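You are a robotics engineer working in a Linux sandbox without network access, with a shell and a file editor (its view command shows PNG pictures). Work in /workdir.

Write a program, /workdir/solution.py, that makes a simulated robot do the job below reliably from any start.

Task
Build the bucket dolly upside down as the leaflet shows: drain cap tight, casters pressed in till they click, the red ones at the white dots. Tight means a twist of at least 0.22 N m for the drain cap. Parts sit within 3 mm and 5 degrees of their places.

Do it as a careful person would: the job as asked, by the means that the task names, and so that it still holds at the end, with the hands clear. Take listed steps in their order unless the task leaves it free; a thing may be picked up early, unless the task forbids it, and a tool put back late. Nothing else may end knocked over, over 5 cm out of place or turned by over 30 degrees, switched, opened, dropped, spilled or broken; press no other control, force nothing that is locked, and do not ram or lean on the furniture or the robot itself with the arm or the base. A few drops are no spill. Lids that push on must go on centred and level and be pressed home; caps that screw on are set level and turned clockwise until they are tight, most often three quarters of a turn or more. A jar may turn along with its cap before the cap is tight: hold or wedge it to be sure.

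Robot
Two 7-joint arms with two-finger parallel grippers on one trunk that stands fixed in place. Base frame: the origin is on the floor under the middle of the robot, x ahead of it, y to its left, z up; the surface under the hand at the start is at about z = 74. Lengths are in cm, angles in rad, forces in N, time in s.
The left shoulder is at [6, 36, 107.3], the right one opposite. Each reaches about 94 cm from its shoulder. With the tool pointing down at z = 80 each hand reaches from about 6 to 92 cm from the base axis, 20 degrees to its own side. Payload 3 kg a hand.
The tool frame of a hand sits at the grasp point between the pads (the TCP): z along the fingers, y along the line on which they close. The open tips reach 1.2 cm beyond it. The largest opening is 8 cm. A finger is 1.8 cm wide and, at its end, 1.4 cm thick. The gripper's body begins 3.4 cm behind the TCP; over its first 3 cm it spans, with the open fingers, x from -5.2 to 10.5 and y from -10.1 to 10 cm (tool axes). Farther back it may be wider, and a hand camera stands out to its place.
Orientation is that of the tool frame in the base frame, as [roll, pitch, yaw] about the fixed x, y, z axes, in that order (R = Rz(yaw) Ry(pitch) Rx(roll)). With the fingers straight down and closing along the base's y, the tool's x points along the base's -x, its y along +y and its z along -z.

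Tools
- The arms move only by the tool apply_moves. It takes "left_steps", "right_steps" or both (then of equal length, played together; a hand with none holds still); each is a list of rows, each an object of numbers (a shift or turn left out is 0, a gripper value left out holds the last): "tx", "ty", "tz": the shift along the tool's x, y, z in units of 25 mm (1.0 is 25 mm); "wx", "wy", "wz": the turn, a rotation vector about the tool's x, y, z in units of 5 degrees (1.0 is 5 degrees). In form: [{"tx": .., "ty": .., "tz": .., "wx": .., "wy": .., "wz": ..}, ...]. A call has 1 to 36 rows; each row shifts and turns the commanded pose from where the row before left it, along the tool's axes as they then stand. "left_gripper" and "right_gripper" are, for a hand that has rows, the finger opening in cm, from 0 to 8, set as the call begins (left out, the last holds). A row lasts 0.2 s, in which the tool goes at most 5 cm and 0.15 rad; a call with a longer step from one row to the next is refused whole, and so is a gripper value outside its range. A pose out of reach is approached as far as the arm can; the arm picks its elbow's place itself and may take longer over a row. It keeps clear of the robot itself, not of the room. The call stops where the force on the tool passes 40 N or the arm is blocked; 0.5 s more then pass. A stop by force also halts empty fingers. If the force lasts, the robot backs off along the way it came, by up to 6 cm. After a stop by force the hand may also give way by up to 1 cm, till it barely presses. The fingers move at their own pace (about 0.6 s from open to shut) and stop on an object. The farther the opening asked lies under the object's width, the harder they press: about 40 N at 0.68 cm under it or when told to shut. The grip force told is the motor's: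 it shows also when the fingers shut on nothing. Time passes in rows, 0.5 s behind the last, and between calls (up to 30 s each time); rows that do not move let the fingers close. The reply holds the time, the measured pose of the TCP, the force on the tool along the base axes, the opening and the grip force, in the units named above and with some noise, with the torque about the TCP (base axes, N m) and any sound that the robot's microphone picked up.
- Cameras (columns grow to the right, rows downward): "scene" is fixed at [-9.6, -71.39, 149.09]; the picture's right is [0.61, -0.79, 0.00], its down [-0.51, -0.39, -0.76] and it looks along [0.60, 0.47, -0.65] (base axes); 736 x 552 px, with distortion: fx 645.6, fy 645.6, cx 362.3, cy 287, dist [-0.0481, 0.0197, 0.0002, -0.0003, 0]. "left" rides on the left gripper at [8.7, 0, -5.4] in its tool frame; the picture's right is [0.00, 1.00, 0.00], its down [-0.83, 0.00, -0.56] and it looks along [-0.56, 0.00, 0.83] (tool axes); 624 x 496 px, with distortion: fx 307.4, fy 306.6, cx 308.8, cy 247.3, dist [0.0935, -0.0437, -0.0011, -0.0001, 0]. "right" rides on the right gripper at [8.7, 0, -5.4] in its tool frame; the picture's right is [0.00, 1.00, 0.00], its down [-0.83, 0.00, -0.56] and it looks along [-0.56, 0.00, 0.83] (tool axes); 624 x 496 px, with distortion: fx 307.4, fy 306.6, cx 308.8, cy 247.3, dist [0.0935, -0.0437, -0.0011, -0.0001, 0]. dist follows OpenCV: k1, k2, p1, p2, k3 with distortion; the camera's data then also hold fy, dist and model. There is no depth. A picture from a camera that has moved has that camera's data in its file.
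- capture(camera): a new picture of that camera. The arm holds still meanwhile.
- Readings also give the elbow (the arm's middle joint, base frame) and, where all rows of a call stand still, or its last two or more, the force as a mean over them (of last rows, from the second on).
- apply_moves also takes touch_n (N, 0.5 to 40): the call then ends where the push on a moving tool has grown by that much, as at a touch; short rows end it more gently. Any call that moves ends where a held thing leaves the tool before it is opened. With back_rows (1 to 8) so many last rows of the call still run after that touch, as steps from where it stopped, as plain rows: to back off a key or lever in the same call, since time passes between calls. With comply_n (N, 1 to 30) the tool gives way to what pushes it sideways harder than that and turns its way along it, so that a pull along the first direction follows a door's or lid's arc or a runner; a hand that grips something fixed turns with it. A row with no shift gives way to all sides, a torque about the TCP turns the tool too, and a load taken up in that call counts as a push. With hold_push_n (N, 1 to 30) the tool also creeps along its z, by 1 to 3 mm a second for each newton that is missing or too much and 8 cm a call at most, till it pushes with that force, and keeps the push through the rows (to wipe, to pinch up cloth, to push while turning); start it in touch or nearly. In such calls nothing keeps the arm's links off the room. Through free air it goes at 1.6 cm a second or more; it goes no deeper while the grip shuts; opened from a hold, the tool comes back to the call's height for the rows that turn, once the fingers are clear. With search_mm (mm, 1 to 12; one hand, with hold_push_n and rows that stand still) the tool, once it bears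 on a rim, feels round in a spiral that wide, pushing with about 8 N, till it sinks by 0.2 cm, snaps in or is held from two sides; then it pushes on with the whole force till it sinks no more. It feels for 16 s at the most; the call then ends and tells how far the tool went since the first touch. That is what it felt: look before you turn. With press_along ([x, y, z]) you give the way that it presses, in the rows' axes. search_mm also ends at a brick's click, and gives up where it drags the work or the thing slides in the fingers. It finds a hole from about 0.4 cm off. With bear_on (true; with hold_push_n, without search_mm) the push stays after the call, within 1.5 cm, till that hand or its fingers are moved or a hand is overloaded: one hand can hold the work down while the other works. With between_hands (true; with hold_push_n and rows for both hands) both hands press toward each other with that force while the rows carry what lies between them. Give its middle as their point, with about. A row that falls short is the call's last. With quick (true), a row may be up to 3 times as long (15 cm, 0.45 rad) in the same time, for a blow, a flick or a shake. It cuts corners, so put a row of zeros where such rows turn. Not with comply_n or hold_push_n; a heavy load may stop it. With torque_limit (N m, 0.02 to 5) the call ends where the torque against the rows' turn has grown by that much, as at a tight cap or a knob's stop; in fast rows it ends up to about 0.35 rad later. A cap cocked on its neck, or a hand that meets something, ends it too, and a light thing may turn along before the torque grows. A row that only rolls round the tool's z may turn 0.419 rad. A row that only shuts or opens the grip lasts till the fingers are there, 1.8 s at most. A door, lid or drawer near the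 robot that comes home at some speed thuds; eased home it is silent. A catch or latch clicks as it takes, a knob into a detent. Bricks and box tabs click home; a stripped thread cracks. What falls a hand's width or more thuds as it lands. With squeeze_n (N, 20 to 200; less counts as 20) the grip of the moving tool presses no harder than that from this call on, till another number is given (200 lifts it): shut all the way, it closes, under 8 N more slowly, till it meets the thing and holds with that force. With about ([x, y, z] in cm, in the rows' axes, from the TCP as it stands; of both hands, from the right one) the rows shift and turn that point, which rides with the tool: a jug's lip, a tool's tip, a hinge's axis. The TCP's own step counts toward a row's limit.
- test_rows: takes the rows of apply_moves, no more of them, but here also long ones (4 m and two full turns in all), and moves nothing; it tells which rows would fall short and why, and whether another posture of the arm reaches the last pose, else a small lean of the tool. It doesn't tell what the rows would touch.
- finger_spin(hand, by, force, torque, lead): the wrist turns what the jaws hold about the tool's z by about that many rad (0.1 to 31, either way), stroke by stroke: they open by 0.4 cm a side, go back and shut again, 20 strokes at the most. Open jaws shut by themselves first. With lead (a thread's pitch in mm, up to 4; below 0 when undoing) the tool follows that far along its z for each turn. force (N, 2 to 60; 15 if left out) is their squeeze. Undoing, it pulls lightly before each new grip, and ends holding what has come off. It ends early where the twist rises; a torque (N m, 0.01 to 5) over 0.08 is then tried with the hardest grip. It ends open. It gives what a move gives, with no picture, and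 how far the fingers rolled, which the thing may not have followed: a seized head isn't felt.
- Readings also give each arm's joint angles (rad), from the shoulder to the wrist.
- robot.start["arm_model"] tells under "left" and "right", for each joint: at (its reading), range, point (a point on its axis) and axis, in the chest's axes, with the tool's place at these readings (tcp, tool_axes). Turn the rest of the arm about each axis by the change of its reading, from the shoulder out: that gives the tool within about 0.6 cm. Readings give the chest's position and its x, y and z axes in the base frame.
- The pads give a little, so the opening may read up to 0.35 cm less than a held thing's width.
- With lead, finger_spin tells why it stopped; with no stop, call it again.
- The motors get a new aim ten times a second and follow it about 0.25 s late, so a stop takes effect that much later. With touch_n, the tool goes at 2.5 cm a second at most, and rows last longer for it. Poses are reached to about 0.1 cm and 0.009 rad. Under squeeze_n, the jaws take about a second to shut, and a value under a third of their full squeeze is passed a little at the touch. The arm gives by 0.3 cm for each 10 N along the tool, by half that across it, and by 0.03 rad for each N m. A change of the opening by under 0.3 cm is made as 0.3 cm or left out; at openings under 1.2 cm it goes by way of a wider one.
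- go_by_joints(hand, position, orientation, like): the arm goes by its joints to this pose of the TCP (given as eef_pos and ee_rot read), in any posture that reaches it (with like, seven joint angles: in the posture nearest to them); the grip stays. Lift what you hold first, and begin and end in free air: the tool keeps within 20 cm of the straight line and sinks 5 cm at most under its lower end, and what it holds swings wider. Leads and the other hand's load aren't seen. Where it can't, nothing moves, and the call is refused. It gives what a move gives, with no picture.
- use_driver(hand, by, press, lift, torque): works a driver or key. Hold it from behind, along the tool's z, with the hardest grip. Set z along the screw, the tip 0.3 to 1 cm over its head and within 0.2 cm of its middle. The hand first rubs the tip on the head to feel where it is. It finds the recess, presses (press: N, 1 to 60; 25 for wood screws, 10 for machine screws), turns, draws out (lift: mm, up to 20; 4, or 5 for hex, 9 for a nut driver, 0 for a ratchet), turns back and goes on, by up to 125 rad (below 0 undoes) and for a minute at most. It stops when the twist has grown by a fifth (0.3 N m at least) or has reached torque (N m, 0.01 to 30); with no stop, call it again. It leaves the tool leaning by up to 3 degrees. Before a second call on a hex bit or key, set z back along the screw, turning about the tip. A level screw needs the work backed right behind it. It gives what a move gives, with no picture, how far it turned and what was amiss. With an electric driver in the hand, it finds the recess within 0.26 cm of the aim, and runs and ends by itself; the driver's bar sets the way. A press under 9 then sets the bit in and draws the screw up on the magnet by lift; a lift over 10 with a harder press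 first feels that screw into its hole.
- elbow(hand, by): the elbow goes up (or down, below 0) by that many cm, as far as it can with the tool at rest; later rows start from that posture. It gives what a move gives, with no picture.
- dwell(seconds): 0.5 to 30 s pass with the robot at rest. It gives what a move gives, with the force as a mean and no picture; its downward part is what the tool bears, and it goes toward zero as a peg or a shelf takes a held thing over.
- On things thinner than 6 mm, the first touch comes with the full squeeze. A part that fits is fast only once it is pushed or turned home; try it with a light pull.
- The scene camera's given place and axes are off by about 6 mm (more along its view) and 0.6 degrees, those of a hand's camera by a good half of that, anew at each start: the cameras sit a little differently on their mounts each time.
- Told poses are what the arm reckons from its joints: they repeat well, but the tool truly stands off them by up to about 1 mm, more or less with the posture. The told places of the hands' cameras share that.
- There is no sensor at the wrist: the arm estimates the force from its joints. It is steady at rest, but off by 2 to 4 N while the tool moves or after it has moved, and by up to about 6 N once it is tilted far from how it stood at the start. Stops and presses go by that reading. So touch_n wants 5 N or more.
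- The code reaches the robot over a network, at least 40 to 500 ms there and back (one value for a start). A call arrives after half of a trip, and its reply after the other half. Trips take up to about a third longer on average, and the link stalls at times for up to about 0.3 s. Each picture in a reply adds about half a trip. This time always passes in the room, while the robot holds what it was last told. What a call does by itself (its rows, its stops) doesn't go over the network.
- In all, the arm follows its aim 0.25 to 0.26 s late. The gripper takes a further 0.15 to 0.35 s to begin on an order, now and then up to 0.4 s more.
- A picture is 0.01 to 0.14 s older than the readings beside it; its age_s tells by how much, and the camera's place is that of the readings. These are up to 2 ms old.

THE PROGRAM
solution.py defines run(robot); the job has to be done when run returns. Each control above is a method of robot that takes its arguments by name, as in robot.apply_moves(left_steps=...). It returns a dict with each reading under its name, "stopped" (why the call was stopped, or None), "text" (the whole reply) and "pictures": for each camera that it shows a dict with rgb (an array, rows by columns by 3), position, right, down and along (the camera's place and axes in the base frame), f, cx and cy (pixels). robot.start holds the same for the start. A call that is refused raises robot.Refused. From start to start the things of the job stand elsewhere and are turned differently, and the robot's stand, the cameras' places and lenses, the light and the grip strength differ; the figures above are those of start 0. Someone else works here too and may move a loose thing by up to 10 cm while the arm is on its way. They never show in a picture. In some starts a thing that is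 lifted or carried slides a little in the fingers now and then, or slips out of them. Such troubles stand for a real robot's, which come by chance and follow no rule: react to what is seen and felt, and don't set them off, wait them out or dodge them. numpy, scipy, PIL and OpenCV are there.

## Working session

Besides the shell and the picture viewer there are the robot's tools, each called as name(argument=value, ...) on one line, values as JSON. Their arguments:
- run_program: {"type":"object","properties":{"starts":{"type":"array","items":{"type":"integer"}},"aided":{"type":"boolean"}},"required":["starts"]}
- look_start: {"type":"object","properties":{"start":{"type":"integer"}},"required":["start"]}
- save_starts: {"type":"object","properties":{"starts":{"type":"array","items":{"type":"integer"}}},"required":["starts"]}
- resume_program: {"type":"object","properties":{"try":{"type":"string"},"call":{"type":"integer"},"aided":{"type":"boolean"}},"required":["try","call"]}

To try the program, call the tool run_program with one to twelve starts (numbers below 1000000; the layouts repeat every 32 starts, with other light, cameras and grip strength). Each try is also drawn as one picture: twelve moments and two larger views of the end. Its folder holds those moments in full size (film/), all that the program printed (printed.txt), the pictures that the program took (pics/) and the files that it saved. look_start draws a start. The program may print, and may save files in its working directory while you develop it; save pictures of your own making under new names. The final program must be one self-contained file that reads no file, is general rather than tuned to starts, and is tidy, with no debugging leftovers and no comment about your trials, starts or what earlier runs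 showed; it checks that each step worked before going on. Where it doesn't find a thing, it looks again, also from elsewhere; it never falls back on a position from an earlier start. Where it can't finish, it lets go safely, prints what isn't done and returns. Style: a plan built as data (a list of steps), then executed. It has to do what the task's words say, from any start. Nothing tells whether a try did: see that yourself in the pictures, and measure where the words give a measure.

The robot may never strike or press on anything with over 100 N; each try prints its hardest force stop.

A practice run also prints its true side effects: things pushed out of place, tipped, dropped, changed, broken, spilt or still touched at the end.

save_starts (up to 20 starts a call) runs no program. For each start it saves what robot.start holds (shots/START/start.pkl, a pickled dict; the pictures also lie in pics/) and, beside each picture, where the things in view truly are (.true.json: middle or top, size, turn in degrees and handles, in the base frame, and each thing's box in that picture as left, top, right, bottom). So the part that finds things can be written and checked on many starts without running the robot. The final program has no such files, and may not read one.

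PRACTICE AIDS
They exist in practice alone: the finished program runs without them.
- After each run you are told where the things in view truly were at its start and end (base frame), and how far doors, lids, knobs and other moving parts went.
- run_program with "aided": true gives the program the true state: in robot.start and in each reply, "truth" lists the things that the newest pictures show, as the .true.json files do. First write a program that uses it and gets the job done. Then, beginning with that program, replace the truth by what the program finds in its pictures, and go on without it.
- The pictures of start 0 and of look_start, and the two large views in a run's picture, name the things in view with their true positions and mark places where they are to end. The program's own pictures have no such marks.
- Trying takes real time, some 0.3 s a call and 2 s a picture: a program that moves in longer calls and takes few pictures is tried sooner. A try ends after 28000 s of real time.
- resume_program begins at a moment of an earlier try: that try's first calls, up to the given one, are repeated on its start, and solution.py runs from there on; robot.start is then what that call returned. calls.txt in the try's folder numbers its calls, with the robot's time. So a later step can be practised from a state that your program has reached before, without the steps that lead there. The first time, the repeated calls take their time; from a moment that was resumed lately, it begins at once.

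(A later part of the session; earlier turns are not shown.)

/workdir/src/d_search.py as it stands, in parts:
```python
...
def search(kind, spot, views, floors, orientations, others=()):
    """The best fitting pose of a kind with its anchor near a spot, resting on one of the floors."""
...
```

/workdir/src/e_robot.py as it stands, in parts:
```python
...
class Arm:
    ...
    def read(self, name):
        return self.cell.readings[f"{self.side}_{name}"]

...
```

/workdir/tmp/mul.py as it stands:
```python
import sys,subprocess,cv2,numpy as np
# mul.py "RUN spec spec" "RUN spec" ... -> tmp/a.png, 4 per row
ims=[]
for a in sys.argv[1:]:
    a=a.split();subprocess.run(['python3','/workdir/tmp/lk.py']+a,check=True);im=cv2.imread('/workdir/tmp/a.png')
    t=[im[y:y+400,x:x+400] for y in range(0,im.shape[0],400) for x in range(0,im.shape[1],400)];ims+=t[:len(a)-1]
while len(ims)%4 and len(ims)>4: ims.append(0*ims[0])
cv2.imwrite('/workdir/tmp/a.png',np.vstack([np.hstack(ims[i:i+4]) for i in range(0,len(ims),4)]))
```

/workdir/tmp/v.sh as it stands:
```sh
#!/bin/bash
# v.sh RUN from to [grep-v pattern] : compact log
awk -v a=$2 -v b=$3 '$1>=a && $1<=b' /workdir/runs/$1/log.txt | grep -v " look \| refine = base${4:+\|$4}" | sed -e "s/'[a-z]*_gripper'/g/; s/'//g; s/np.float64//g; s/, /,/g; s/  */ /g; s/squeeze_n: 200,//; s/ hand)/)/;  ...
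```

```bash
cd /workdir; grep -n "end real" runs/022_*/log.txt; grep "carry_out: \|MISHAP" runs/022_start6/log.txt | cut -c1-120 | sed -n 7,14p; W=190 tmp/v.sh 022_start6 225 276 | head -80
```

```text
runs/022_start4/log.txt:854: 529  end real 1564s cpu 127s rss 495
runs/022_start5/log.txt:1017: 643  end real 1903s cpu 144s rss 498
runs/022_start6/log.txt:500: 276  end real 741s cpu 108s rss 491
runs/022_start7/log.txt:865: 530  end real 1654s cpu 135s rss 494
runs/022_start8/log.txt:1048: 670  end real 1978s cpu 156s rss 492
runs/022_start9/log.txt:1160: 752  end real 2045s cpu 184s rss 494
 201  carry_out: ===== bumper over socket 2  real 606s cpu 92s
 218  carry_out: ===== bumper over socket 3  real 639s cpu 95s
 233  carry_out: ===== bumper over socket 4  real 663s cpu 96s
 249  carry_out: ===== bumper over socket 5  real 688s cpu 98s
 269  carry_out: ===== bumper over socket 5  real 722s cpu 100s
 275   MISHAP there is no way to take a bumper
 275  carry_out: ===== bumper over socket 5  real 733s cpu 104s
 275   MISHAP there is no way to take a bumper
 225 . r14 p[54.07,11.5,85.54] F[-1.3,-0.4,0.4] Mz0.11 w1.04 t506.6 q[0.5,0.8,0.3,1.5,-0.2,1.1,0.2] 
 226 refit = [62.94,-0.58,74.0] up[0.0,0.0,1.0] yaw-6.3 s0.75
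 226 aim = [53.87,7.43,79.52] up[-0.16,-0.12,-0.98] yaw-141.3 HELD d[-0.02,-0.02,-0.05] tilt1 yaw12.0
 227 . r4 p[53.91,7.49,82.89] F[-1.4,-0.4,0.9] Mz0.1 w1.04 t508.6 q[0.5,0.7,0.3,1.6,-0.2,1.0,0.2] 
 228 . r24 {touch_n: 7} p[53.96,7.51,81.62] F[-2.2,-0.5,1.4] Mz0.03 w1.04 t511.6 stopped in row 12 (right): TOUCH 
 229 . r1 p[53.98,7.5,81.72] F[-1.6,0.4,0.4] Mz0.1 w1.04 t512.5 
 230 . r1 {g: 2.49} p[53.98,7.5,81.72] F[-1.6,0.3,0.7] Mz0.12 w2.44 t513.5 
 231 . r5 p[53.89,7.5,85.23] F[-1.2,0.2,0.1] Mz0.06 w2.44 t515.3 q[0.5,0.7,0.3,1.6,-0.2,1.1,0.2] 
 232 . r3 p[53.87,15.54,88.22] F[-1.5,-0.8,1.2] Mz-0.05 w2.44 t516.7 q[0.6,0.8,0.3,1.3,-0.2,1.2,0.2] 
 233 refit = [62.92,-0.55,74.0] up[0.0,0.0,1.0] yaw-6.5 s0.85
 233 snug r0.51 moved [ 0.02 -0. 0.01] yaw -0.0 TRUTH d[-0.13,0.03,0.01] tilt0 yaw11.0 PRIOR d[-0.15,0.04,0.01] t
 233 seated = True
 233 carry_out: ===== bumper over socket 4 real 663s cpu 96s
 233 sighted: bumper at [ 51.6 -46.4 74.8] right cost 2.2 w1.19/2.49 lean 11,11 -> base [50.6 -7.6 77.4]
 234 . r17 {g: 2.49} p[52.16,-44.31,82.16] F[-2.2,0.3,1.5] Mz0.11 w2.44 t521.6 q[-0.1,0.3,-0.1,2.4,0.0,0.7,-0.1] 
 235 refine = bumper r0.73 [51.66,-46.4,73.98] up[0.0,0.0,1.0] yaw8.8 TRUTH d[-0.04,-0.1,-0.06] tilt0 yaw137.0 moved [ 0.03 -0.04 -0.02] [-0. -0. 0.]
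 235 locate = True bumper r0.73 [51.65,-46.4,74.0] up[0.0,-0.0,1.0] yaw8.8 TRUTH d[-0.05,-0.1,-0.04] tilt0 yaw137.0
 235 sighted = True
 235 take: 
 236 . r4 {g: 2.49} p[52.13,-44.28,77.55] F[-0.7,-0.8,0.1] Mz0.03 w2.44 t523.5 q[-0.1,0.4,-0.1,2.3,0.0,0.6,-0.1] 
 237 . r6 {touch_n: 8} p[52.16,-44.3,76.05] F[-1.2,0.0,0.9] Mz0.15 w2.44 t525.3 
 238 . r1 {g: 0.0} p[52.15,-44.29,76.05] F[-1.0,0.0,1.0] Mz0.14 w1.04 t526.5 
 238 enter: 
 239 . r8 {touch_n: 20} p[52.14,-44.29,79.03] F[-0.7,0.4,-0.8] Mz-0.08 w1.04 t528.8 
 240 . r11 p[52.22,-8.54,85.52] F[-1.2,-1.1,-0.5] Mz0.01 w1.04 t532.0 q[0.3,0.4,0.2,2.1,-0.2,0.8,-0.0] 
 241 refit = [62.93,-0.62,74.0] up[0.0,0.0,1.0] yaw-6.4 s0.59
 241 aim = [49.39,-5.89,79.51] up[-0.16,-0.12,-0.98] yaw-141.4 HELD d[-0.04,0.04,0.02] tilt1 yaw-177.0
 242 . r4 p[49.4,-5.87,82.86] F[-1.0,-0.7,0.1] Mz0.02 w1.04 t533.9 q[0.4,0.4,0.3,2.1,-0.2,0.8,0.1] 
 243 . r1 p[49.48,-5.8,82.96] F[-0.4,0.2,0.1] Mz0.01 w1.04 t534.8 
 244 . r25 {touch_n: 7} p[49.45,-5.81,81.6] F[-1.3,-1.6,1.4] Mz0.05 w1.04 t537.8 stopped in row 12 (right): TOUCH 
 245 . r1 p[49.44,-5.81,81.71] F[-1.0,-1.5,0.3] Mz0.08 w1.04 t538.6 
 246 . r1 {g: 2.49} p[49.44,-5.81,81.71] F[-1.1,-1.5,0.6] Mz0.07 w2.44 t539.9 
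 247 . r5 p[49.47,-5.79,85.22] F[-1.4,0.0,0.3] Mz0.03 w2.44 t541.5 q[0.3,0.4,0.3,2.1,-0.2,0.8,0.0] 
 248 . r3 p[49.47,-1.78,88.22] F[-0.8,-0.9,-0.8] Mz0.0 w2.44 t542.9 q[0.4,0.4,0.3,2.0,-0.1,0.9,0.1] 
 249 refit = [62.94,-0.6,74.0] up[0.0,0.0,1.0] yaw-6.5 s0.76
 249 snug r0.40 moved [0.01 0. 0.01] yaw 0.0 TRUTH d[-0.1,0.0,0.02] tilt0 yaw-176.0 PRIOR d[-0.11,0.0,0.01] ti
 249 seated = True
 249 carry_out: ===== bumper over socket 5 real 688s cpu 98s
 249 sighted: bumper at [ 87.7 -39.1 74.8] right cost 2.4 w1.19/2.49 lean 11,11 -> base [ 65.8 -14.5 77.4]
 250 . r15 {g: 2.49} p[86.61,-37.33,82.04] F[1.2,-1.0,-0.5] Mz0.15 w2.44 t547.2 q[-0.1,1.1,0.2,1.1,-0.0,0.8,-0.5] 
 251 refine = bumper r0.68 [87.72,-39.07,74.0] up[-0.0,-0.0,1.0] yaw-3.4 TRUTH d[0.02,0.03,-0.04] tilt0 yaw25.0 moved [0.04 0.04 0. ] [ 0. -0. -0.]
 251 locate = True bumper r0.68 [87.72,-39.07,74.0] up[-0.0,-0.0,1.0] yaw-3.4 TRUTH d[0.02,0.03,-0.04] tilt0 yaw25.0
 251 sighted = True
 251 take: 
 252 . r4 {g: 2.49} p[86.7,-37.16,77.59] F[-0.1,-0.3,0.2] Mz-0.06 w2.44 t549.1 q[-0.1,1.2,0.1,1.0,-0.0,0.8,-0.5] 
 253 . r6 {touch_n: 8} p[86.74,-37.21,76.09] F[-1.8,0.0,0.1] Mz0.11 w2.44 t550.9 
 254 . r1 {g: 0.0} p[86.73,-37.22,76.05] F[-1.9,0.3,0.1] Mz0.1 w1.02 t552.1 
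 254 enter: 
 255 . r8 {touch_n: 20} p[86.68,-37.23,79.11] F[-0.7,-0.1,-1.2] Mz-0.08 w1.02 t554.4 
 256 . r15 p[63.66,-14.95,89.49] F[0.3,0.1,0.3] Mz0.01 w1.0 t558.2 q[-0.2,0.5,0.6,2.0,-0.1,0.7,-1.4] 
 257 refit = [63.0,-0.6,74.0] up[0.0,0.0,1.0] yaw-6.4 s0.71
 257 aim = [63.79,-14.98,79.51] up[-0.03,0.2,-0.98] yaw-81.4 HELD d[0.06,-0.07,-0.13] tilt0 yaw99.0
 258 . r5 p[63.74,-14.9,82.96] F[0.2,1.2,0.3] Mz0.06 w1.0 t560.5 q[-0.2,0.6,0.5,2.0,-0.2,0.6,-1.3] 
 259 . r24 {touch_n: 7} p[63.77,-14.88,81.61] F[-0.9,-0.7,1.3] Mz0.11 w1.02 t563.4 stopped in row 11 (right): TOUCH 
 260 . r1 p[63.76,-14.88,81.72] F[-0.9,-0.7,0.1] Mz0.13 w1.02 t564.2 
 261 . r1 {g: 2.49} p[63.74,-14.89,81.7] F[-1.7,-0.4,-0.5] Mz0.1 w2.52 t565.4 
 262 . r5 p[63.74,-14.87,85.2] F[-0.8,0.6,0.4] Mz-0.12 w2.52 t567.0 q[-0.2,0.6,0.5,2.0,-0.2,0.6,-1.3] 
 263 . r3 p[67.75,-14.88,88.25] F[-1.3,0.1,-0.2] Mz-0.02 w2.52 t568.5 q[-0.2,0.6,0.5,1.8,-0.1,0.7,-1.4] 
 264 refit = [63.27,-0.56,74.0] up[0.0,0.0,1.0] yaw-5.4 s0.74
 264 snug r0.05 moved [ 0. -0. -0.] yaw 0.0 TRUTH d[-4.92,4.68,1.51] tilt90 yaw-88.0 PRIOR d[-4.92,4.68,1.51] t
 264 seated = False
 264 tamp: 
 265 . r4 {g: 3.8} p[66.34,-14.31,84.05] F[-0.2,0.7,-0.3] Mz-0.08 w3.82 t570.4 q[-0.0,0.6,0.4,1.8,-0.4,0.7,-1.3] 
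 266 . r30 {touch_n: 22} p[66.31,-14.26,79.48] F[-1.0,0.4,0.7] Mz0.07 w3.82 t577.1 
 267 . r5 p[66.32,-14.33,82.83] F[-1.0,0.0,-2.0] Mz-0.02 w3.82 t578.7 q[-0.0,0.7,0.4,1.8,-0.4,0.7,-1.2] 
 267 tamp = False
 268 . r3 p[69.16,-11.44,89.94] F[-0.3,-1.0,-0.4] Mz0.05 w3.82 t580.1 q[0.0,0.6,0.4,1.7,-0.3,0.9,-1.3] 
 269 refit = [63.25,-0.52,74.0] up[0.0,0.0,1.0] yaw-5.3 s0.80
 269 snug r0.04 moved [ 0. -0. -0.] yaw 0.0 TRUTH d[-4.94,4.73,1.51] tilt90 yaw-88.0 PRIOR d[-4.94,4.73,1.51] t
 269 seated = False
 269 carry_out: ===== bumper over socket 5 real 722s cpu 100s
 269 seek: [(bumper,1)]
 270 . r13 {g: 8.0} p[70.0,-14.41,96.68] F[-0.5,0.2,-1.1] Mz0.04 w8.0 t584.2 q[-0.3,0.5,0.7,1.9,-0.6,0.7,-2.4] 
 272 . r16 {g: 8.0} p[66.29,-29.39,91.48] F[0.1,0.7,0.2] Mz-0.04 w8.0 t588.3 q[-0.5,0.4,0.6,2.0,0.1,0.7,-1.6] 
 274 . r19 {g: 8.0} p[63.21,-12.47,96.72] F[-0.3,0.9,0.4] Mz0.05 w8.0 t593.0 q[0.1,0.4,0.3,1.8,0.1,1.1,0.8] 
 275 find_all = bumper [ 71. -19. 77.]r0.68
 275 MISHAP there is no way to take a bumper
 275 carry_out: ===== bumper over socket 5 real 733s cpu 104s
 275 MISHAP there is no way to take a bumper
 275 carry_out: ===== bumper over socket 5 real 733s cpu 104s
```

```bash
cd /workdir && grep "refit = " runs/022_start8/log.txt | awk '{print $1,$(NF-1)}' | tr '\n' ' ' | cut -c1-900; echo; grep "carry_out: " runs/022_start8/log.txt | cut -c1-80 | head -6
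```

```text
85 yaw0.0 92 yaw0.0 100 yaw0.0 107 yaw0.0 121 yaw0.0 192 yaw-20.1 208 yaw-20.1 215 yaw-20.0 223 yaw-20.1 242 yaw-20.0 250 yaw-20.1 258 yaw-20.1 266 yaw-20.0 277 yaw-20.1 297 yaw-20.1 304 yaw-20.0 312 yaw-20.1 332 yaw-19.8 341 yaw-20.0 356 yaw-20.0 365 yaw-20.0 384 yaw-20.2 392 yaw-20.0 403 yaw-20.0 411 yaw-20.0 431 yaw-20.3 458 yaw-20.4 466 yaw-20.3 509 yaw-20.1 518 yaw-19.8 540 yaw-19.6 553 yaw-19.7 596 yaw-19.4 605 yaw-19.5 646 yaw-19.4 655 yaw-19.3 

  75  carry_out: ===== strainer into the drain  real 306s cpu 90s
  92  carry_out: ===== gasket over the drain  real 336s cpu 92s
 112  carry_out: ===== drain cap screwed tight  real 372s cpu 93s
 192  carry_out: ===== bumper over socket 1  real 593s cpu 97s
 194  carry_out: ===== bumper over socket 1  real 597s cpu 98s
 215  carry_out: ===== bumper over socket 2  real 636s cpu 102s
```

```bash
cd /workdir && export OMP_NUM_THREADS=1; python3 tmp/mul.py "022_start6 257 264 271:71.3,-19.1,76.7:12 273:71.3,-19.1,76.7:12"; grep -n "^ 26[0-3] " runs/022_start6/log.txt | cut -c1-250; grep -n "heard" runs/022_start6/log.txt | cut -c1-200;  W=150 tmp/v.sh 022_start8 121 192
```

```text
439: 260   . r1  p[63.76, -14.88, 81.72] F[-0.9, -0.7, 0.1] Mz0.13 w1.02 t564.2   
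440: 261   . r1 {'squeeze_n': 200, 'right_gripper': 2.49} p[63.74, -14.89, 81.7] F[-1.7, -0.4, -0.5] Mz0.1 w2.52 t565.4   
441: 262   . r5  p[63.74, -14.87, 85.2] F[-0.8, 0.6, 0.4] Mz-0.12 w2.52 t567.0 q[-0.2,0.6,0.5,2.0,-0.2,0.6,-1.3]  
442: 263    . r3  p[67.75, -14.88, 88.25] F[-1.3, 0.1, -0.2] Mz-0.02 w2.52 t568.5 q[-0.2,0.6,0.5,1.8,-0.1,0.7,-1.4]  
 121 refit = [63.09,4.14,74.0] up[0.0,0.0,1.0] yaw0.0 s0.70
 121 aim = [63.09,4.14,80.78] up[-0.0,-0.0,-1.0] yaw-150.0 HELD 
 122 . r3 p[63.08,4.08,84.26] F[0.7,-0.2,1.6] Mz-0.12 w4.08 t313.2 q[0.4,0.7,0.2,1.6,-0.2,0.8,0.2] 
 123 . r25 {touch_n: 7} p[63.11,4.11,81.54] F[0.5,0.1,2.8] Mz-0.08 w4.08 t318.5 stopped in row 23 (right): TOUCH 
 124 . r1 {g: 5.48} p[63.11,4.11,81.54] F[0.7,0.3,2.5] Mz-0.08 w5.47 t319.7 
 125 . r12 p[63.11,4.08,81.53] F[-0.1,-0.2,0.1] Mz0.03 w5.47 t322.7 q[0.0,1.0,0.8,1.5,-0.8,0.9,-2.9] 
 126 . r1 p[63.06,4.23,81.54] F[0.5,-0.9,-0.4] Mz0.05 w5.47 t323.5 
 127 . r1 {g: 0.0} p[63.1,4.18,81.52] F[-1.1,-0.9,-0.6] Mz-0.04 w4.13 t325.2 
 128 . r36 {hold_push_n: 15,torque_limit: 0.35} p[63.16,4.25,81.35] F[-4.2,-4.2,15.1] Mz-0.17 w4.13 t333.0 q[0.4,0.8,0.2,1.6,-0.2,0.8,-0.0] 
 128 run_down = False
 129 . r3 p[63.17,4.26,81.36] F[1.0,-1.2,5.1] Mz-0.17 w4.13 t334.2 q[0.4,0.8,0.2,1.6,-0.2,0.8,-0.0] 
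 130 . r1 p[63.08,4.21,81.37] F[1.1,-0.3,1.9] Mz-0.17 w4.13 t335.0 
 131 . r1 {g: 5.48} p[63.07,4.21,81.36] F[-0.9,-1.0,2.0] Mz-0.17 w5.52 t336.2 
 132 . r12 p[63.11,4.16,81.43] F[-0.3,-1.9,1.2] Mz-0.2 w5.52 t339.2 q[0.0,1.0,0.7,1.5,-0.8,0.9,-3.0] 
 133 . r1 p[63.01,4.24,81.36] F[0.9,-1.8,1.4] Mz-0.1 w5.52 t340.1 
 134 . r1 {g: 0.0} p[63.03,4.23,81.36] F[0.8,-1.6,1.1] Mz-0.1 w4.13 t341.8 
 135 . r36 {hold_push_n: 15,torque_limit: 0.35} p[63.24,4.46,81.16] F[0.3,-0.1,13.7] Mz-0.07 w4.13 t349.6 q[0.5,0.8,0.2,1.6,-0.2,0.8,-0.1] 
 135 run_down = False
 136 . r17 {hold_push_n: 15,torque_limit: 0.35} p[63.26,4.35,81.08] F[1.6,-2.1,15.5] Mz-0.1 w4.13 t353.6 q[0.7,0.8,-0.1,1.6,0.1,0.8,1.2] 
 136 run_down = False
 137 . r3 p[63.19,4.31,81.07] F[2.9,-0.7,5.8] Mz-0.13 w4.13 t354.8 q[0.7,0.8,-0.1,1.6,0.1,0.8,1.2] 
 138 . r1 p[63.06,4.26,81.09] F[1.3,-0.2,1.6] Mz-0.14 w4.13 t355.6 
 139 . r1 {g: 5.48} p[63.03,4.27,81.07] F[-0.2,-0.8,1.7] Mz-0.15 w5.52 t356.8 
 140 . r12 p[63.02,4.23,81.07] F[-0.3,0.6,1.3] Mz-0.13 w5.52 t359.8 q[0.1,0.9,0.6,1.6,-0.6,0.9,-2.1] 
 141 . r1 p[63.08,4.31,81.07] F[-0.4,-0.8,2.2] Mz-0.12 w5.52 t360.6 
 142 . r1 {g: 0.0} p[63.08,4.3,81.07] F[-0.3,-0.6,2.1] Mz-0.13 w4.1 t362.3 
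 143 . r36 {hold_push_n: 15,torque_limit: 0.35} p[63.13,4.56,80.86] F[-3.6,-2.6,14.8] Mz-0.04 w4.1 t372.1 q[0.6,0.8,0.0,1.6,-0.0,0.8,0.7] 
 143 run_down = False
 144 . r2 p[63.12,4.53,80.86] F[-0.4,1.5,4.0] Mz-0.1 w4.1 t373.1 
 145 . r1 p[63.05,4.41,80.87] F[1.0,1.5,4.0] Mz-0.07 w4.1 t373.9 
 146 . r1 p[63.05,4.4,80.87] F[0.0,0.2,2.6] Mz-0.05 w4.1 t374.7 
 147 . r1 {g: 5.48} p[63.08,4.34,80.97] F[-0.5,-0.8,1.5] Mz-0.14 w5.5 t375.9 
 148 . r12 p[63.07,4.31,80.94] F[-0.4,-0.4,1.1] Mz-0.25 w5.5 t378.9 q[0.1,0.9,0.6,1.5,-0.7,0.9,-2.6] 
 149 . r1 p[63.09,4.43,80.9] F[0.4,-0.7,0.9] Mz-0.21 w5.5 t379.6 
 150 . r1 {g: 0.0} p[63.08,4.43,80.91] F[-0.5,-0.2,0.2] Mz-0.18 w4.08 t381.4 
 151 . r36 {hold_push_n: 15,torque_limit: 0.35} p[63.18,4.51,80.78] F[-0.3,-0.6,1.0] Mz0.07 w4.08 t387.6 q[0.4,0.8,0.3,1.6,-0.3,0.8,-0.8] stopped in r
 151 run_down = True
 152 . r1 {hold_push_n: 22} p[63.19,4.53,80.78] F[-4.4,-4.1,12.4] Mz0.1 w4.08 t388.4 
 153 . r2 p[63.2,4.53,80.77] F[-5.2,-6.0,13.4] Mz0.12 w4.08 t389.4 
 154 . r2 p[63.2,4.53,80.77] F[-5.7,-4.0,13.0] Mz0.09 w4.08 t390.4 
 155 . r2 p[63.2,4.53,80.77] F[-5.8,-4.0,12.5] Mz0.11 w4.08 t391.4 
 156 . r2 p[63.2,4.53,80.77] F[-4.8,-4.2,11.9] Mz0.01 w4.08 t392.3 
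 157 . r2 p[63.2,4.53,80.76] F[-4.0,-5.2,12.2] Mz-0.02 w4.08 t393.3 
 158 . r2 p[63.21,4.54,80.76] F[-4.3,-6.0,12.1] Mz0.03 w4.08 t394.3 
 159 . r1 p[63.21,4.54,80.76] F[-4.2,-5.6,12.8] Mz-0.08 w4.08 t395.1 
 159 tighten = False
 160 . r24 {hold_push_n: 15,torque_limit: 0.35} p[63.22,4.56,80.62] F[-4.1,-0.9,15.0] Mz-0.08 w4.08 t400.5 q[0.7,0.8,-0.1,1.6,0.1,0.8,1.2] 
 160 run_down = False
 161 . r2 p[63.21,4.55,80.62] F[0.2,2.3,4.1] Mz-0.11 w4.08 t401.5 
 162 . r1 p[63.18,4.51,80.62] F[-0.1,0.8,0.9] Mz-0.08 w4.08 t402.3 
 163 . r1 {g: 5.48} p[63.23,4.48,80.6] F[-0.3,-0.4,0.0] Mz0.01 w5.47 t403.3 
 164 . r12 p[63.24,4.49,80.61] F[-0.5,-0.9,0.6] Mz-0.11 w5.47 t406.3 q[0.2,0.9,0.5,1.5,-0.6,0.8,-2.1] 
 165 . r1 p[63.25,4.53,80.61] F[-0.6,-1.0,2.3] Mz-0.16 w5.47 t407.1 
 166 . r1 {g: 0.0} p[63.22,4.56,80.59] F[-0.5,-1.5,2.6] Mz-0.09 w4.06 t408.6 
 167 . r36 {hold_push_n: 15,torque_limit: 0.35} p[63.34,4.76,80.55] F[-0.4,0.3,1.4] Mz-0.3 w4.06 t411.4 q[0.3,0.9,0.4,1.5,-0.5,0.8,-1.5] stopped in ro
 167 run_down = True
 168 . r1 {hold_push_n: 22} p[63.38,4.75,80.55] F[-4.4,-3.9,10.9] Mz-0.14 w4.06 t412.2 
 169 . r2 p[63.55,4.83,80.56] F[0.1,0.3,11.9] Mz0.21 w4.06 t413.4 
 170 . r2 p[63.52,4.78,80.52] F[1.3,0.7,10.2] Mz0.21 w4.06 t414.4 
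 171 . r2 p[63.55,4.77,80.52] F[1.2,-1.1,9.2] Mz0.33 w4.08 t415.4 
 172 . r2 p[63.64,4.75,80.5] F[1.0,-2.6,9.9] Mz0.37 w4.08 t416.4 
 173 . r2 p[63.51,4.85,80.5] F[0.6,-0.4,11.0] Mz0.21 w4.08 t417.4 
 174 . r2 p[63.46,4.81,80.49] F[0.1,-0.9,10.6] Mz0.15 w4.08 t418.3 
 175 . r2 p[63.54,4.82,80.48] F[-0.4,0.8,9.5] Mz0.23 w4.08 t419.4 
 176 . r2 p[63.55,4.82,80.47] F[-1.9,-0.4,7.8] Mz0.02 w4.08 t420.4 
 177 . r2 p[63.55,4.69,80.49] F[-0.9,0.4,10.0] Mz0.26 w4.08 t421.3 
 178 . r2 p[63.45,4.73,80.44] F[-0.5,-1.8,8.8] Mz0.45 w4.08 t422.3 
 179 . r1 p[63.45,4.74,80.43] F[0.0,-2.6,10.3] Mz0.01 w4.08 t423.1 
 179 tighten = True
 180 . r2 p[63.4,4.69,80.42] F[1.4,-0.3,2.1] Mz-0.03 w4.08 t424.1 
 181 . r1 {g: 5.48} p[63.37,4.68,80.35] F[-0.3,-0.5,0.4] Mz0.0 w5.5 t425.3 
 182 . r5 p[63.34,4.72,83.89] F[-1.1,-1.5,0.4] Mz-0.16 w5.5 t426.9 q[0.3,0.8,0.4,1.6,-0.4,0.9,-1.2] 
 183 . r5 p[60.5,7.56,90.89] F[-0.9,0.1,0.3] Mz-0.27 w5.5 t428.7 q[0.3,0.7,0.4,1.6,-0.4,1.0,-1.2] 
 185 . r15 {g: 8.0} p[68.95,6.73,103.57] F[-1.5,-1.5,0.2] Mz-0.07 w7.99 t432.9 q[0.1,0.7,0.7,1.4,-0.6,1.0,-2.8] 
 187 . r11 {g: 8.0} p[68.79,1.6,103.58] F[0.1,-1.1,2.2] Mz-0.18 w7.99 t436.0 q[0.2,0.6,0.5,1.4,-0.5,1.1,-1.8] 
 189 . r19 {g: 8.0} p[54.57,-1.65,101.45] F[-1.1,0.2,0.5] Mz-0.06 w7.99 t440.7 q[0.3,0.2,0.3,2.0,-0.1,1.0,0.1] 
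 191 . r15 {g: 8.0} p[61.8,8.58,103.56] F[-0.6,-0.5,0.4] Mz-0.14 w7.99 t444.5 q[0.5,0.6,0.2,1.4,0.2,1.2,1.6] 
 192 find_floor = base r0.70 [63.45,4.73,73.99] up[0.0,0.0,1.0] yaw-20.1 
 192 refit = [63.45,4.73,73.99] up[0.0,0.0,1.0] yaw-20.1 s0.70
 192 snug r0.44 moved [-0.01 -0.01 -0. ] yaw -0.0 PRIOR 
 192 seated = True
 192 carry_out: ===== bumper over socket 1 real 593s cpu 97s
 192 sighted: bumper at [ 66.7 -35.3 74.8] right cost 1.5 w1.15/2.45 lean 0,0 -> base [76.8 -0.2 77.4]
```

View /workdir/tmp/a.png

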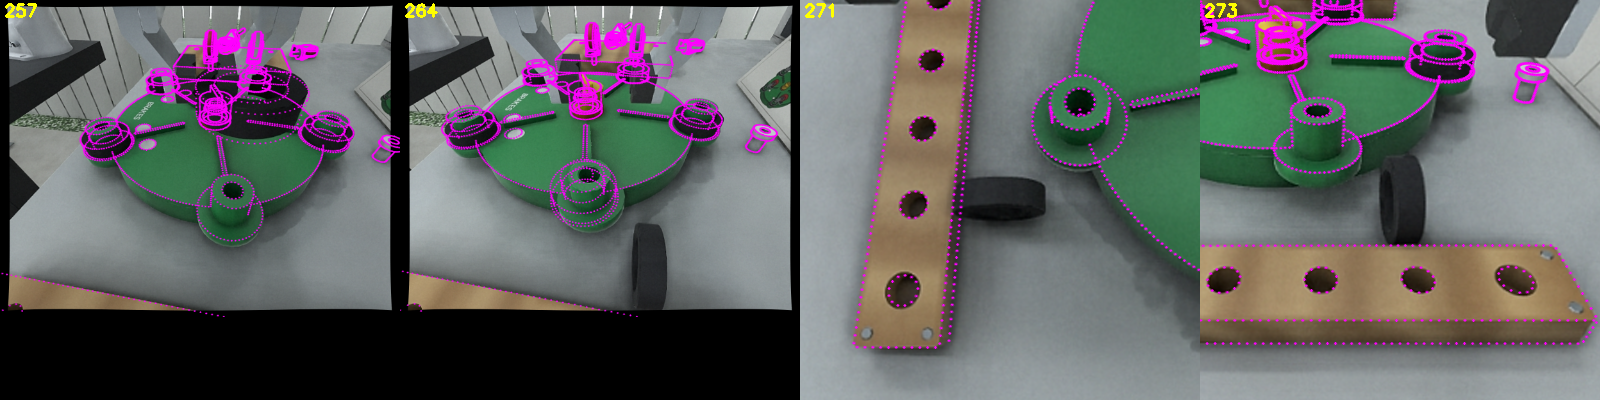

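```bash
cd /workdir && cat > tmp/tg.py <<'E'
import re,glob,sys
for f in sorted(sum((glob.glob(f'/workdir/runs/{r}*/log.txt') for r in sys.argv[1:]),[])):
    L=open(f).read().split('\n');print(f.split('/')[-2],end=' ')
    for i,l in enumerate(L):
        if 'tighten =' in l:
            j=i-1
            while 'run_down =' not in L[j]: j-=1
            rows=[re.search(r'F\[.*?, .*?, (.*?)\] Mz(\S+)',x) for x in L[j-1:i]]
            st=re.search(r'in row (\d+)',L[j-1])
            print('\n   row',st and st.group(1),' '.join(f"{float(m.group(1)):.0f}/{m.group(2)}" for m in rows if m),l.split()[-1],end=' ')
            last=i
    print([re.search(r'yaw\S+',l).group(0) for l in L[last:] if 'refit =' in l][:1] if any('tighten =' in l for l in L) else '')
E
python3 tmp/tg.py 019 020 022; grep -h "^ 151 \|^ 167 " runs/022_start8/log.txt | cut -c150-330
```

```text
019_start0 
   row 5 2/0.07 15/0.11 14/0.46 13/0.4 12/0.49 13/0.53 10/-0.17 True ['yaw-1.9']
019_start1 
   row 23 -1/-0.02 9/-0.19 10/0.42 10/0.49 9/0.53 9/-0.06 True ['yaw1.8']
019_start2 
019_start3 
   row 3 1/0.22 14/0.22 14/0.25 15/0.27 15/0.34 15/0.33 14/0.15 14/0.14 13/0.38 13/0.34 14/0.34 14/0.31 14/0.25 False 
   row 34 -1/0.38 9/0.1 11/0.6 8/-0.15 True ['yaw0.1']
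020_start0 
   row 22 2/-0.2 13/-0.25 14/0.42 13/0.44 13/0.39 10/0.18 13/0.6 12/-0.02 True ['yaw0.3']
020_start1 
   row 22 0/-0.02 8/-0.11 10/0.49 10/0.6 10/0.07 True ['yaw-3.1']
020_start2 
020_start3 
   row 4 -0/0.33 14/0.46 14/0.89 12/0.43 True ['yaw1.3']
022_start4 
   row 22 -2/-0.02 12/0.0 10/0.72 9/-0.06 True ['yaw2.3']
022_start5 
   row 6 0/0.11 17/0.14 14/0.35 15/0.53 15/-0.05 True ['yaw-1.6']
022_start6 
   row 5 2/-0.1 15/0.18 13/0.22 11/0.52 12/0.01 True 
   row 3 -0/-0.09 12/0.24 10/0.35 11/0.51 10/0.5 9/0.53 8/0.02 True ['yaw-6.5']
022_start7 
   row 21 3/0.17 13/0.27 11/0.65 11/-0.03 True ['yaw1.4']
022_start8 
   row 24 1/0.07 12/0.1 13/0.12 13/0.09 12/0.11 12/0.01 12/-0.02 12/0.03 13/-0.08 False 
   row 9 1/-0.3 11/-0.14 12/0.21 10/0.21 9/0.33 10/0.37 11/0.21 11/0.15 10/0.23 8/0.02 10/0.26 9/0.45 10/0.01 True ['yaw-20.1']
022_start9 
   row 21 1/-0.16 12/-0.22 12/0.36 11/0.3 14/0.32 11/0.55 11/0.05 True ['yaw0.4']
 stopped in row 24 (right hand): the torque grew by the amount asked 

stopped in row 9 (right hand): the torque grew by the amount asked 
```

```bash
cd /workdir && for s in 5 7 9; do echo "== $s"; grep "carry_out: \|MISHAP" runs/022_start$s/log.txt | sed 's/carry_out: =====//; s/real.*//' | cut -c1-90 | awk '{n=$1; $1=""; if ($0==p) printf " %s", n; else printf "\n%s %s", n, $0; p=$0}' | grep -v "bumper over socket . *$\|sleeve into socket . *$"; echo; done; cat tmp/st.py | head -5; N=30 python3 tmp/st.py 022_start5 | tail -12
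```

```text
== 5

75  strainer into the drain
91  gasket over the drain
109  drain cap screwed tight 121
330  red caster into socket 3
349  red caster into socket 4 364 368 383
399  grey caster into socket 1
421  grey caster into socket 2 426
525  MISHAP a grey caster does not go into its place
531  grey caster into socket 2 536 563 578
596  grey caster into socket 5 611 626

== 7

75  strainer into the drain
95  gasket over the drain
110  drain cap screwed tight
177  bumper over socket 2 190
344  red caster into socket 3
366  red caster into socket 4 384 399
414  grey caster into socket 1
436  grey caster into socket 2 453 469
484  grey caster into socket 5
492  MISHAP the grasp of a grey caster failed
492  grey caster into socket 5 496 512

== 9

75  strainer into the drain
95  gasket over the drain
117  drain cap screwed tight
329  red caster into socket 3
338  MISHAP the right hand was stopped on its way: stopped in row 4 (right hand): the
339  red caster into socket 3 397 412
427  red caster into socket 4
462  MISHAP no red caster is to be seen
462  red caster into socket 4 501 518
536  grey caster into socket 1
563  grey caster into socket 2 577 645 649 675 689
704  grey caster into socket 5 720 734

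import sys,re
# per enter: kind, lean, snug rating, truth error, in-tool change, touches
for r in sys.argv[1:]:
    L=open(f'/workdir/runs/{r}/log.txt').read().split('\n');out=[];cur=None;mv=''
    for l in L:
  287 sleev r w2.5 0/0 ba T1
  304 sleev r w2.5 11/11 ba T1
  320 sleev r w2.5 11/11 ba T1
  338 red c l w3.0 0/0 ba T1
  356 red c l w6.9 15/15 ta T1
  375 red c l w5.0 45/45 ba T1
  407 grey  r w3.0 0/0 ba T1
  433 grey  l w3.0 7/0 ba T56 [-.1,-.35,.06] !!oes not go into its place
  555 grey  r w5.0 0/0 ta T1
  571 grey  r w5.0 45/44 ba T1
  604 grey  l w1.0 0/0 ta T1
  618 grey  l w5.0 45/44 ba T1
```

```bash
cd /workdir && W=175 tmp/v.sh 022_start5 421 440 | grep -v "l1 p\|touch_n: 7"; W=175 tmp/v.sh 022_start5 478 484; echo ======7; W=175 tmp/v.sh 022_start7 484 496;  echo ======9; W=175 tmp/v.sh 022_start9 336 501 " \. " | cut -c1-170
```

```text
 421 . r5 p[72.11,-12.8,88.72] F[1.2,-0.9,-0.2] Mz-0.06 w4.3 t875.9 q[0.1,0.7,0.3,1.6,-0.2,0.9,-1.1] 
 421 carry_out: ===== grey caster into socket 2 real 1164s cpu 116s
 421 sighted: grey caster at [58.8 24.2 78.9] left cost 0.6 w3.00/4.30 lean 0,0 -> base [62.9 2.5 78.5]
 422 . r15 p[55.78,-59.92,109.95] F[1.9,-0.7,-1.7] Mz0.08 w4.3 t880.2 q[-0.3,-0.0,-0.1,2.0,-0.0,1.1,-0.4] 
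 423 . l13 {g: 4.3} p[58.78,23.75,86.92] F[0.0,0.5,-0.3] Mz0.04 w4.27 t883.5 q[0.6,0.3,-0.3,2.3,0.2,0.6,-1.5] 
 425 . l3 {g: 4.3} p[66.86,23.93,87.01] F[-0.2,-0.6,0.7] Mz-0.07 w4.27 t885.1 q[0.5,0.5,-0.3,2.0,0.2,0.7,-1.5] 
 426 refine = grey caster r0.55 [58.77,24.76,74.36] up[0.01,0.12,0.99] yaw-89.3 TRUTH d[-0.18,-0.19,0.12] tilt0 yaw-90.0 moved [-0.09 -0.7 -0.08] [-6.4 0.8 0.8]
 426 locate = True grey caster r0.56 [58.83,24.77,74.42] up[0.01,0.12,0.99] yaw-89.7 TRUTH d[-0.14,-0.14,0.19] tilt0 yaw-90.0
 426 sighted = False
 426 carry_out: ===== grey caster into socket 2 real 1174s cpu 117s
 426 sighted: grey caster at [58.9 24.1 79. ] left cost 0.8 w3.00/4.30 lean 7,0 -> base [62.9 2.5 78.5]
 427 . l3 {g: 4.3} p[58.84,23.91,87.12] F[0.3,-0.9,1.3] Mz-0.19 w4.27 t887.4 q[0.4,0.3,-0.2,2.3,0.3,0.6,-1.6] 
 429 . l3 {g: 4.3} p[66.93,23.95,87.05] F[-1.3,-1.0,-0.3] Mz-0.07 w4.27 t889.2 q[0.4,0.5,-0.2,1.9,0.4,0.7,-1.6] 
 430 refine = grey caster r0.52 [58.75,24.59,74.36] up[0.01,0.15,0.99] yaw-89.6 TRUTH d[-0.19,-0.21,0.14] tilt0 yaw-90.0 moved [-0.08 -0.18 -0.06] [-1.3 0.4 -0. ]
 430 locate = True grey caster r0.52 [58.75,24.59,74.36] up[0.01,0.15,0.99] yaw-89.6 TRUTH d[-0.19,-0.21,0.14] tilt0 yaw-90.0
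 430 sighted = True
 430 take: 
 431 . l5 {g: 4.3} p[58.85,23.89,85.04] F[0.9,2.1,0.0] Mz-0.08 w4.27 t891.5 q[0.4,0.3,-0.2,2.3,0.4,0.6,-1.7] 
 432 . l14 {touch_n: 8} p[58.84,23.95,81.09] F[0.6,0.0,1.8] Mz0.08 w4.27 t894.9 
 433 . l1 {g: 0.0} p[58.87,23.93,81.1] F[0.4,0.3,0.9] Mz0.04 w2.75 t896.3 
 433 enter: 
 434 . l8 {touch_n: 20} p[58.84,24.33,84.04] F[-0.7,1.3,-2.1] Mz-0.16 w2.75 t898.5 
 435 . l10 p[59.91,-1.98,91.12] F[0.4,-0.5,0.3] Mz-0.04 w2.75 t901.4 q[0.8,0.5,-0.2,1.8,0.1,0.9,-1.1] 
 436 refit = [57.82,-10.66,74.0] up[0.0,0.0,1.0] yaw-2.5 s0.75
 436 aim = [62.73,1.19,85.2] up[-0.0,-0.0,-1.0] yaw87.5 HELD d[-0.06,-0.32,0.0] tilt7 yaw-93.0
 437 . l5 p[62.8,1.12,88.51] F[-0.1,-0.8,-0.2] Mz-0.02 w2.75 t903.5 q[0.7,0.6,-0.2,1.7,0.1,0.8,-1.1] 
 478 . l20 {touch_n: 7} p[62.94,0.7,87.36] F[-0.6,0.2,1.8] Mz-0.01 w2.75 t971.1 stopped in row 7 (left): TOUCH 
 479 . l16 {touch_n: 7} p[62.93,0.71,87.36] F[-1.2,-0.2,2.0] Mz0.0 w2.75 t972.5 stopped in row 4 (left): TOUCH 
 480 . l4 p[62.94,0.8,89.36] F[-0.1,1.6,-2.9] Mz-0.12 w2.75 t974.0 q[0.7,0.6,-0.1,1.7,0.1,0.8,-1.1] 
 481 . l2 p[59.89,-1.79,91.18] F[0.6,0.5,-1.2] Mz-0.11 w2.75 t975.3 
 482 regard_load: PRIOR d[-0.1,-0.35,0.06] tilt8 yaw-93.0
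 482 refine = grey caster r0.31 [59.96,-0.19,84.55] up[0.0,0.0,1.0] yaw-92.8 TRUTH d[-0.1,-0.35,0.0] tilt8 yaw-93.0 moved [-0. 0. -0.05] [-0. -0. -0.]
 482 refine = grey caster r0.42 [59.93,-0.66,84.48] up[0.01,0.09,1.0] yaw-92.8 TRUTH d[-0.1,-0.44,0.02] tilt8 yaw-93.0 moved [-0.02 -0.47 -0.13] [-4.7 0.2 0. ]
 482 regard_load = in tool: d[0. 0. 0.] [0. 0. 0.]
 482 refit = [57.83,-10.67,74.0] up[0.0,0.0,1.0] yaw-2.5 s0.75
 482 aim = [62.73,1.19,85.2] up[-0.0,-0.0,-1.0] yaw87.5 HELD d[-0.1,-0.35,0.06] tilt8 yaw-93.0
 483 . l5 p[62.72,0.98,88.51] F[-0.3,-0.5,-0.1] Mz0.07 w2.75 t977.6 q[0.7,0.6,-0.1,1.7,0.1,0.8,-1.1] 
 484 . l24 {touch_n: 7} p[62.7,1.01,87.4] F[-0.6,-0.8,0.9] Mz0.06 w2.75 t980.4 stopped in row 11 (left): TOUCH 
======7
 484 . l5 p[67.38,20.81,88.55] F[1.1,0.3,-2.0] Mz0.11 w4.3 t1178.8 q[-0.1,0.5,0.4,1.9,-0.3,0.8,-1.1] 
 484 carry_out: ===== grey caster into socket 5 real 1484s cpu 128s
 484 sighted: grey caster at [48.3 40. 75.5] left cost 21.0 w6.61/7.91 lean 14,14 -> table [ 54.3 -22.1 75.5]
 485 . l22 {g: 7.91} p[47.45,39.81,82.67] F[0.9,0.9,-0.1] Mz0.03 w7.89 t1185.2 q[-0.3,0.2,0.2,2.6,0.4,0.5,-0.2] 
 487 . l3 {g: 7.91} p[47.46,47.81,82.67] F[1.5,0.2,-1.2] Mz-0.02 w7.89 t1187.5 q[-0.4,0.2,0.1,2.5,0.3,0.6,-0.3] 
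 488 refine = grey caster r0.75 [50.16,44.29,75.56] up[-0.64,-0.76,-0.02] yaw-40.2 TRUTH d[0.16,-0.03,-0.03] tilt91 yaw-40.0 moved [-0.03 0.04 0.06] [ 0.9 -0.8 0.2]
 488 locate = True grey caster r0.72 [50.16,44.27,75.5] up[-0.65,-0.76,-0.0] yaw-40.6 TRUTH d[0.13,-0.03,-0.0] tilt91 yaw-40.0
 488 sighted = True
 488 take: 
 489 . l5 {g: 7.91} p[47.27,40.45,79.5] F[0.7,-0.7,0.8] Mz0.06 w7.89 t1190.6 q[-0.3,0.3,0.2,2.6,0.4,0.4,-0.2] 
 490 . l10 {touch_n: 8} p[47.45,39.81,76.73] F[1.1,0.9,-0.1] Mz0.14 w7.89 t1193.5 
 491 . l1 {g: 0.0} p[47.4,39.86,77.01] F[-3.2,-1.2,5.8] Mz0.18 w3.75 t1195.6 
 492 . l1 {g: 7.91} p[47.39,39.87,77.04] F[1.3,-0.7,-1.1] Mz0.06 w7.91 t1198.2 
 492 MISHAP the grasp of a grey caster failed
 492 carry_out: ===== grey caster into socket 5 real 1496s cpu 130s
 492 sighted: grey caster at [48.2 40.1 75.5] left cost 22.1 w5.00/5.70 lean 14,15 -> table [ 53.1 -20.1 75.5]
 493 . l26 {g: 5.7} p[47.56,38.68,86.32] F[0.3,0.7,-1.6] Mz0.15 w5.73 t1205.5 q[-0.6,0.1,0.5,2.5,0.1,0.8,-2.7] 
 495 . l3 {g: 5.7} p[41.75,44.33,82.65] F[1.2,-0.2,-1.1] Mz0.03 w5.73 t1207.7 q[-0.7,0.1,0.4,2.7,0.1,0.6,-2.9] 
 496 refine = grey caster r0.57 [50.89,44.22,75.56] up[-0.81,-0.59,-0.01] yaw-53.7 TRUTH d[0.16,-0.03,-0.01] tilt91 yaw-54.0 moved [ 0.73 -0.05 0.06] [ 1.1 0.1 -13.1]
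 496 locate = True grey caster r0.52 [50.88,44.25,75.5] up[-0.8,-0.6,-0.0] yaw-53.4 TRUTH d[0.17,-0.02,-0.0] tilt91 yaw-54.0
 496 sighted = False
 496 carry_out: ===== grey caster into socket 5 real 1503s cpu 131s
 496 sighted: grey caster at [48.1 40.6 75.5] right cost 13.4 w5.00/6.30 lean 45,44 -> base [67.6 -4.9 78.6]
======9
 336 enter: 
 338 MISHAP the right hand was stopped on its way: stopped in row 4 (right): the held thing left the tool; the commanded pose is now the measured one
 339 carry_out: ===== red caster into socket 3 real 848s cpu 102s
 339 seek: [(red caster,1)]
 345 find_all = red caster 
 363 find_all = red caster 
 363 find_all = red caster 
 381 find_all = red caster 
 381 find_all = red caster 
 381 sighted: red caster at [77.4 26.5 75.5] left cost 18.7 w5.00/6.30 lean 0,0 -> table [79.1 29.3 75.5]
 386 refine = red caster r0.75 [75.97,31.03,75.57] up[-0.02,-1.0,-0.01] yaw-1.0 TRUTH d[0.04,0.06,-0.0] tilt91 yaw-1.0 moved [-0. 0.01 0.07] [0.7 0.5 0.1]
 386 locate = True red caster r0.73 [75.96,31.02,75.5] up[-0.02,-1.0,-0.0] yaw-0.9 TRUTH d[0.04,0.05,-0.0] tilt91 yaw-1.0
 386 sighted = True
 386 take: 
 389 set_down: 
 389 enter: 
 390 aim = [77.63,35.72,76.01] up[0.0,0.0,-1.0] yaw-90.0 HELD 
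 397 refine = red caster r0.78 [79.14,29.48,75.55] up[0.0,1.0,-0.01] yaw179.7 TRUTH d[0.01,0.13,-0.03] tilt91 yaw180.0 moved [0.02 0.15 0.05] [-0.7 -0.8 -0.3]
 397 locate = True red caster r0.67 [79.15,29.49,75.5] up[-0.0,1.0,-0.0] yaw-179.9 TRUTH d[-0.0,0.13,-0.0] tilt91 yaw180.0
 397 carry_out: ===== red caster into socket 3 real 949s cpu 120s
 397 sighted: red caster at [77.6 33.9 75.5] left cost 11.5 w5.00/6.30 lean 45,44 -> base [46.6 1.9 78.5]
 401 refine = red caster r0.80 [79.12,29.49,75.56] up[0.01,1.0,-0.01] yaw179.6 TRUTH d[0.01,0.14,-0.03] tilt91 yaw180.0 moved [-0.03 -0. 0.06] [-0.7 -1.2 -0.5]
 401 locate = True red caster r0.78 [79.08,29.48,75.5] up[0.01,1.0,-0.0] yaw179.4 TRUTH d[-0.01,0.15,-0.0] tilt91 yaw180.0
 401 sighted = True
 401 take: 
 404 enter: 
 408 refit = [58.19,-6.09,74.0] up[-0.0,-0.0,1.0] yaw0.4 s0.84
 408 aim = [47.94,1.37,85.19] up[-0.5,-0.5,-0.71] yaw45.4 HELD d[0.09,-0.11,0.12] tilt46 yaw-45.0
 412 carry_out: ===== red caster into socket 3 real 1000s cpu 122s
 412 sighted: red caster at [47.8 1. 83.3] left cost 0.4 w3.00/4.30 lean 0,0 -> base [46.6 2.2 78.5]
 416 refit = [58.18,-6.02,74.0] up[-0.0,-0.0,1.0] yaw0.3 s0.71
 416 refine = red caster r0.62 [46.71,2.28,78.75] up[-0.01,0.0,1.0] yaw-45.6 TRUTH d[0.04,0.07,0.0] tilt0 yaw-46.0 moved [ 0.02 0.07 -0.14] [ 0. -1.1 -0.6]
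 416 locate = True red caster r0.62 [46.71,2.28,78.75] up[-0.01,0.0,1.0] yaw-45.6 TRUTH d[0.04,0.07,0.0] tilt0 yaw-46.0
 416 sighted = True
 416 take: 
 427 carry_out: ===== red caster into socket 4 real 1071s cpu 124s
 427 seek: [(red caster,1)]
 444 find_all = red caster 
 444 find_all = red caster 
 462 find_all = red caster 
 462 find_all = red caster 
 462 MISHAP no red caster is to be seen
 462 carry_out: ===== red caster into socket 4 real 1126s cpu 136s
 462 seek: [(red caster,1)]
 480 refine = red caster r0.19 [46.7,4.96,81.96] up[0.38,0.64,-0.66] yaw-119.4 TRUTH d[-0.4,-0.78,-0.54] tilt165 yaw60.0 moved [-0.07 0.16 0.15] [-3.3 0.7 -1.5]
 480 find_all = red caster [48. 8. 78.]r0.43
 480 examine: red caster r0.43 [47.04,5.36,82.21] up[0.14,0.24,-0.96] yaw60.0 TRUTH d[0.11,0.0,-0.04] tilt165 yaw60.0
 487 refine = red caster r0.47 [47.03,5.45,82.27] up[0.12,0.23,-0.97] yaw59.5 TRUTH d[0.05,0.05,-0.02] tilt165 yaw60.0 moved [-0. 0.09 0.07] [-0.5 1.1 -0.4]
 487 examine = red caster r0.46 [47.04,5.45,82.28] up[0.12,0.23,-0.97] yaw59.5 TRUTH d[0.05,0.05,-0.01] tilt165 yaw60.0
 487 sighted: red caster at [48.3 7.8 78.4] left cost 22.9 w2.87/4.17 lean 29,37 -> table [77.6 29.2 75.8]
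 491 refine = red caster r0.68 [47.04,5.46,82.3] up[0.13,0.23,-0.97] yaw59.9 TRUTH d[0.06,0.06,0.02] tilt165 yaw60.0 moved [0. 0.01 0.02] [-0.2 -0.4 0.3]
 491 locate = True red caster r0.68 [47.03,5.45,82.29] up[0.13,0.23,-0.97] yaw59.9 TRUTH d[0.06,0.05,0.0] tilt165 yaw60.0
 491 sighted = True
 491 take: 
 494 set_down: 
 494 enter: 
 495 aim = [77.57,32.13,77.09] up[0.0,0.61,-0.79] yaw90.0 HELD 
 501 refine = red caster r0.52 [77.61,29.28,76.34] up[-0.0,0.98,-0.19] yaw89.2 TRUTH d[0.1,0.04,0.22] tilt98 yaw90.0 moved [0.04 0.11 0.49] [-3.4 0.2 0.2]
 501 locate = True red caster r0.55 [77.62,29.29,76.21] up[-0.0,0.98,-0.18] yaw90.5 TRUTH d[0.1,0.05,0.13] tilt98 yaw90.0
 501 carry_out: ===== red caster into socket 4 real 1206s cpu 146s
 501 sighted: red caster at [77.6 33.9 76.9] left cost 12.1 w3.00/4.30 lean 55,44 -> base [ 46.7 -14.4 78.5]
```

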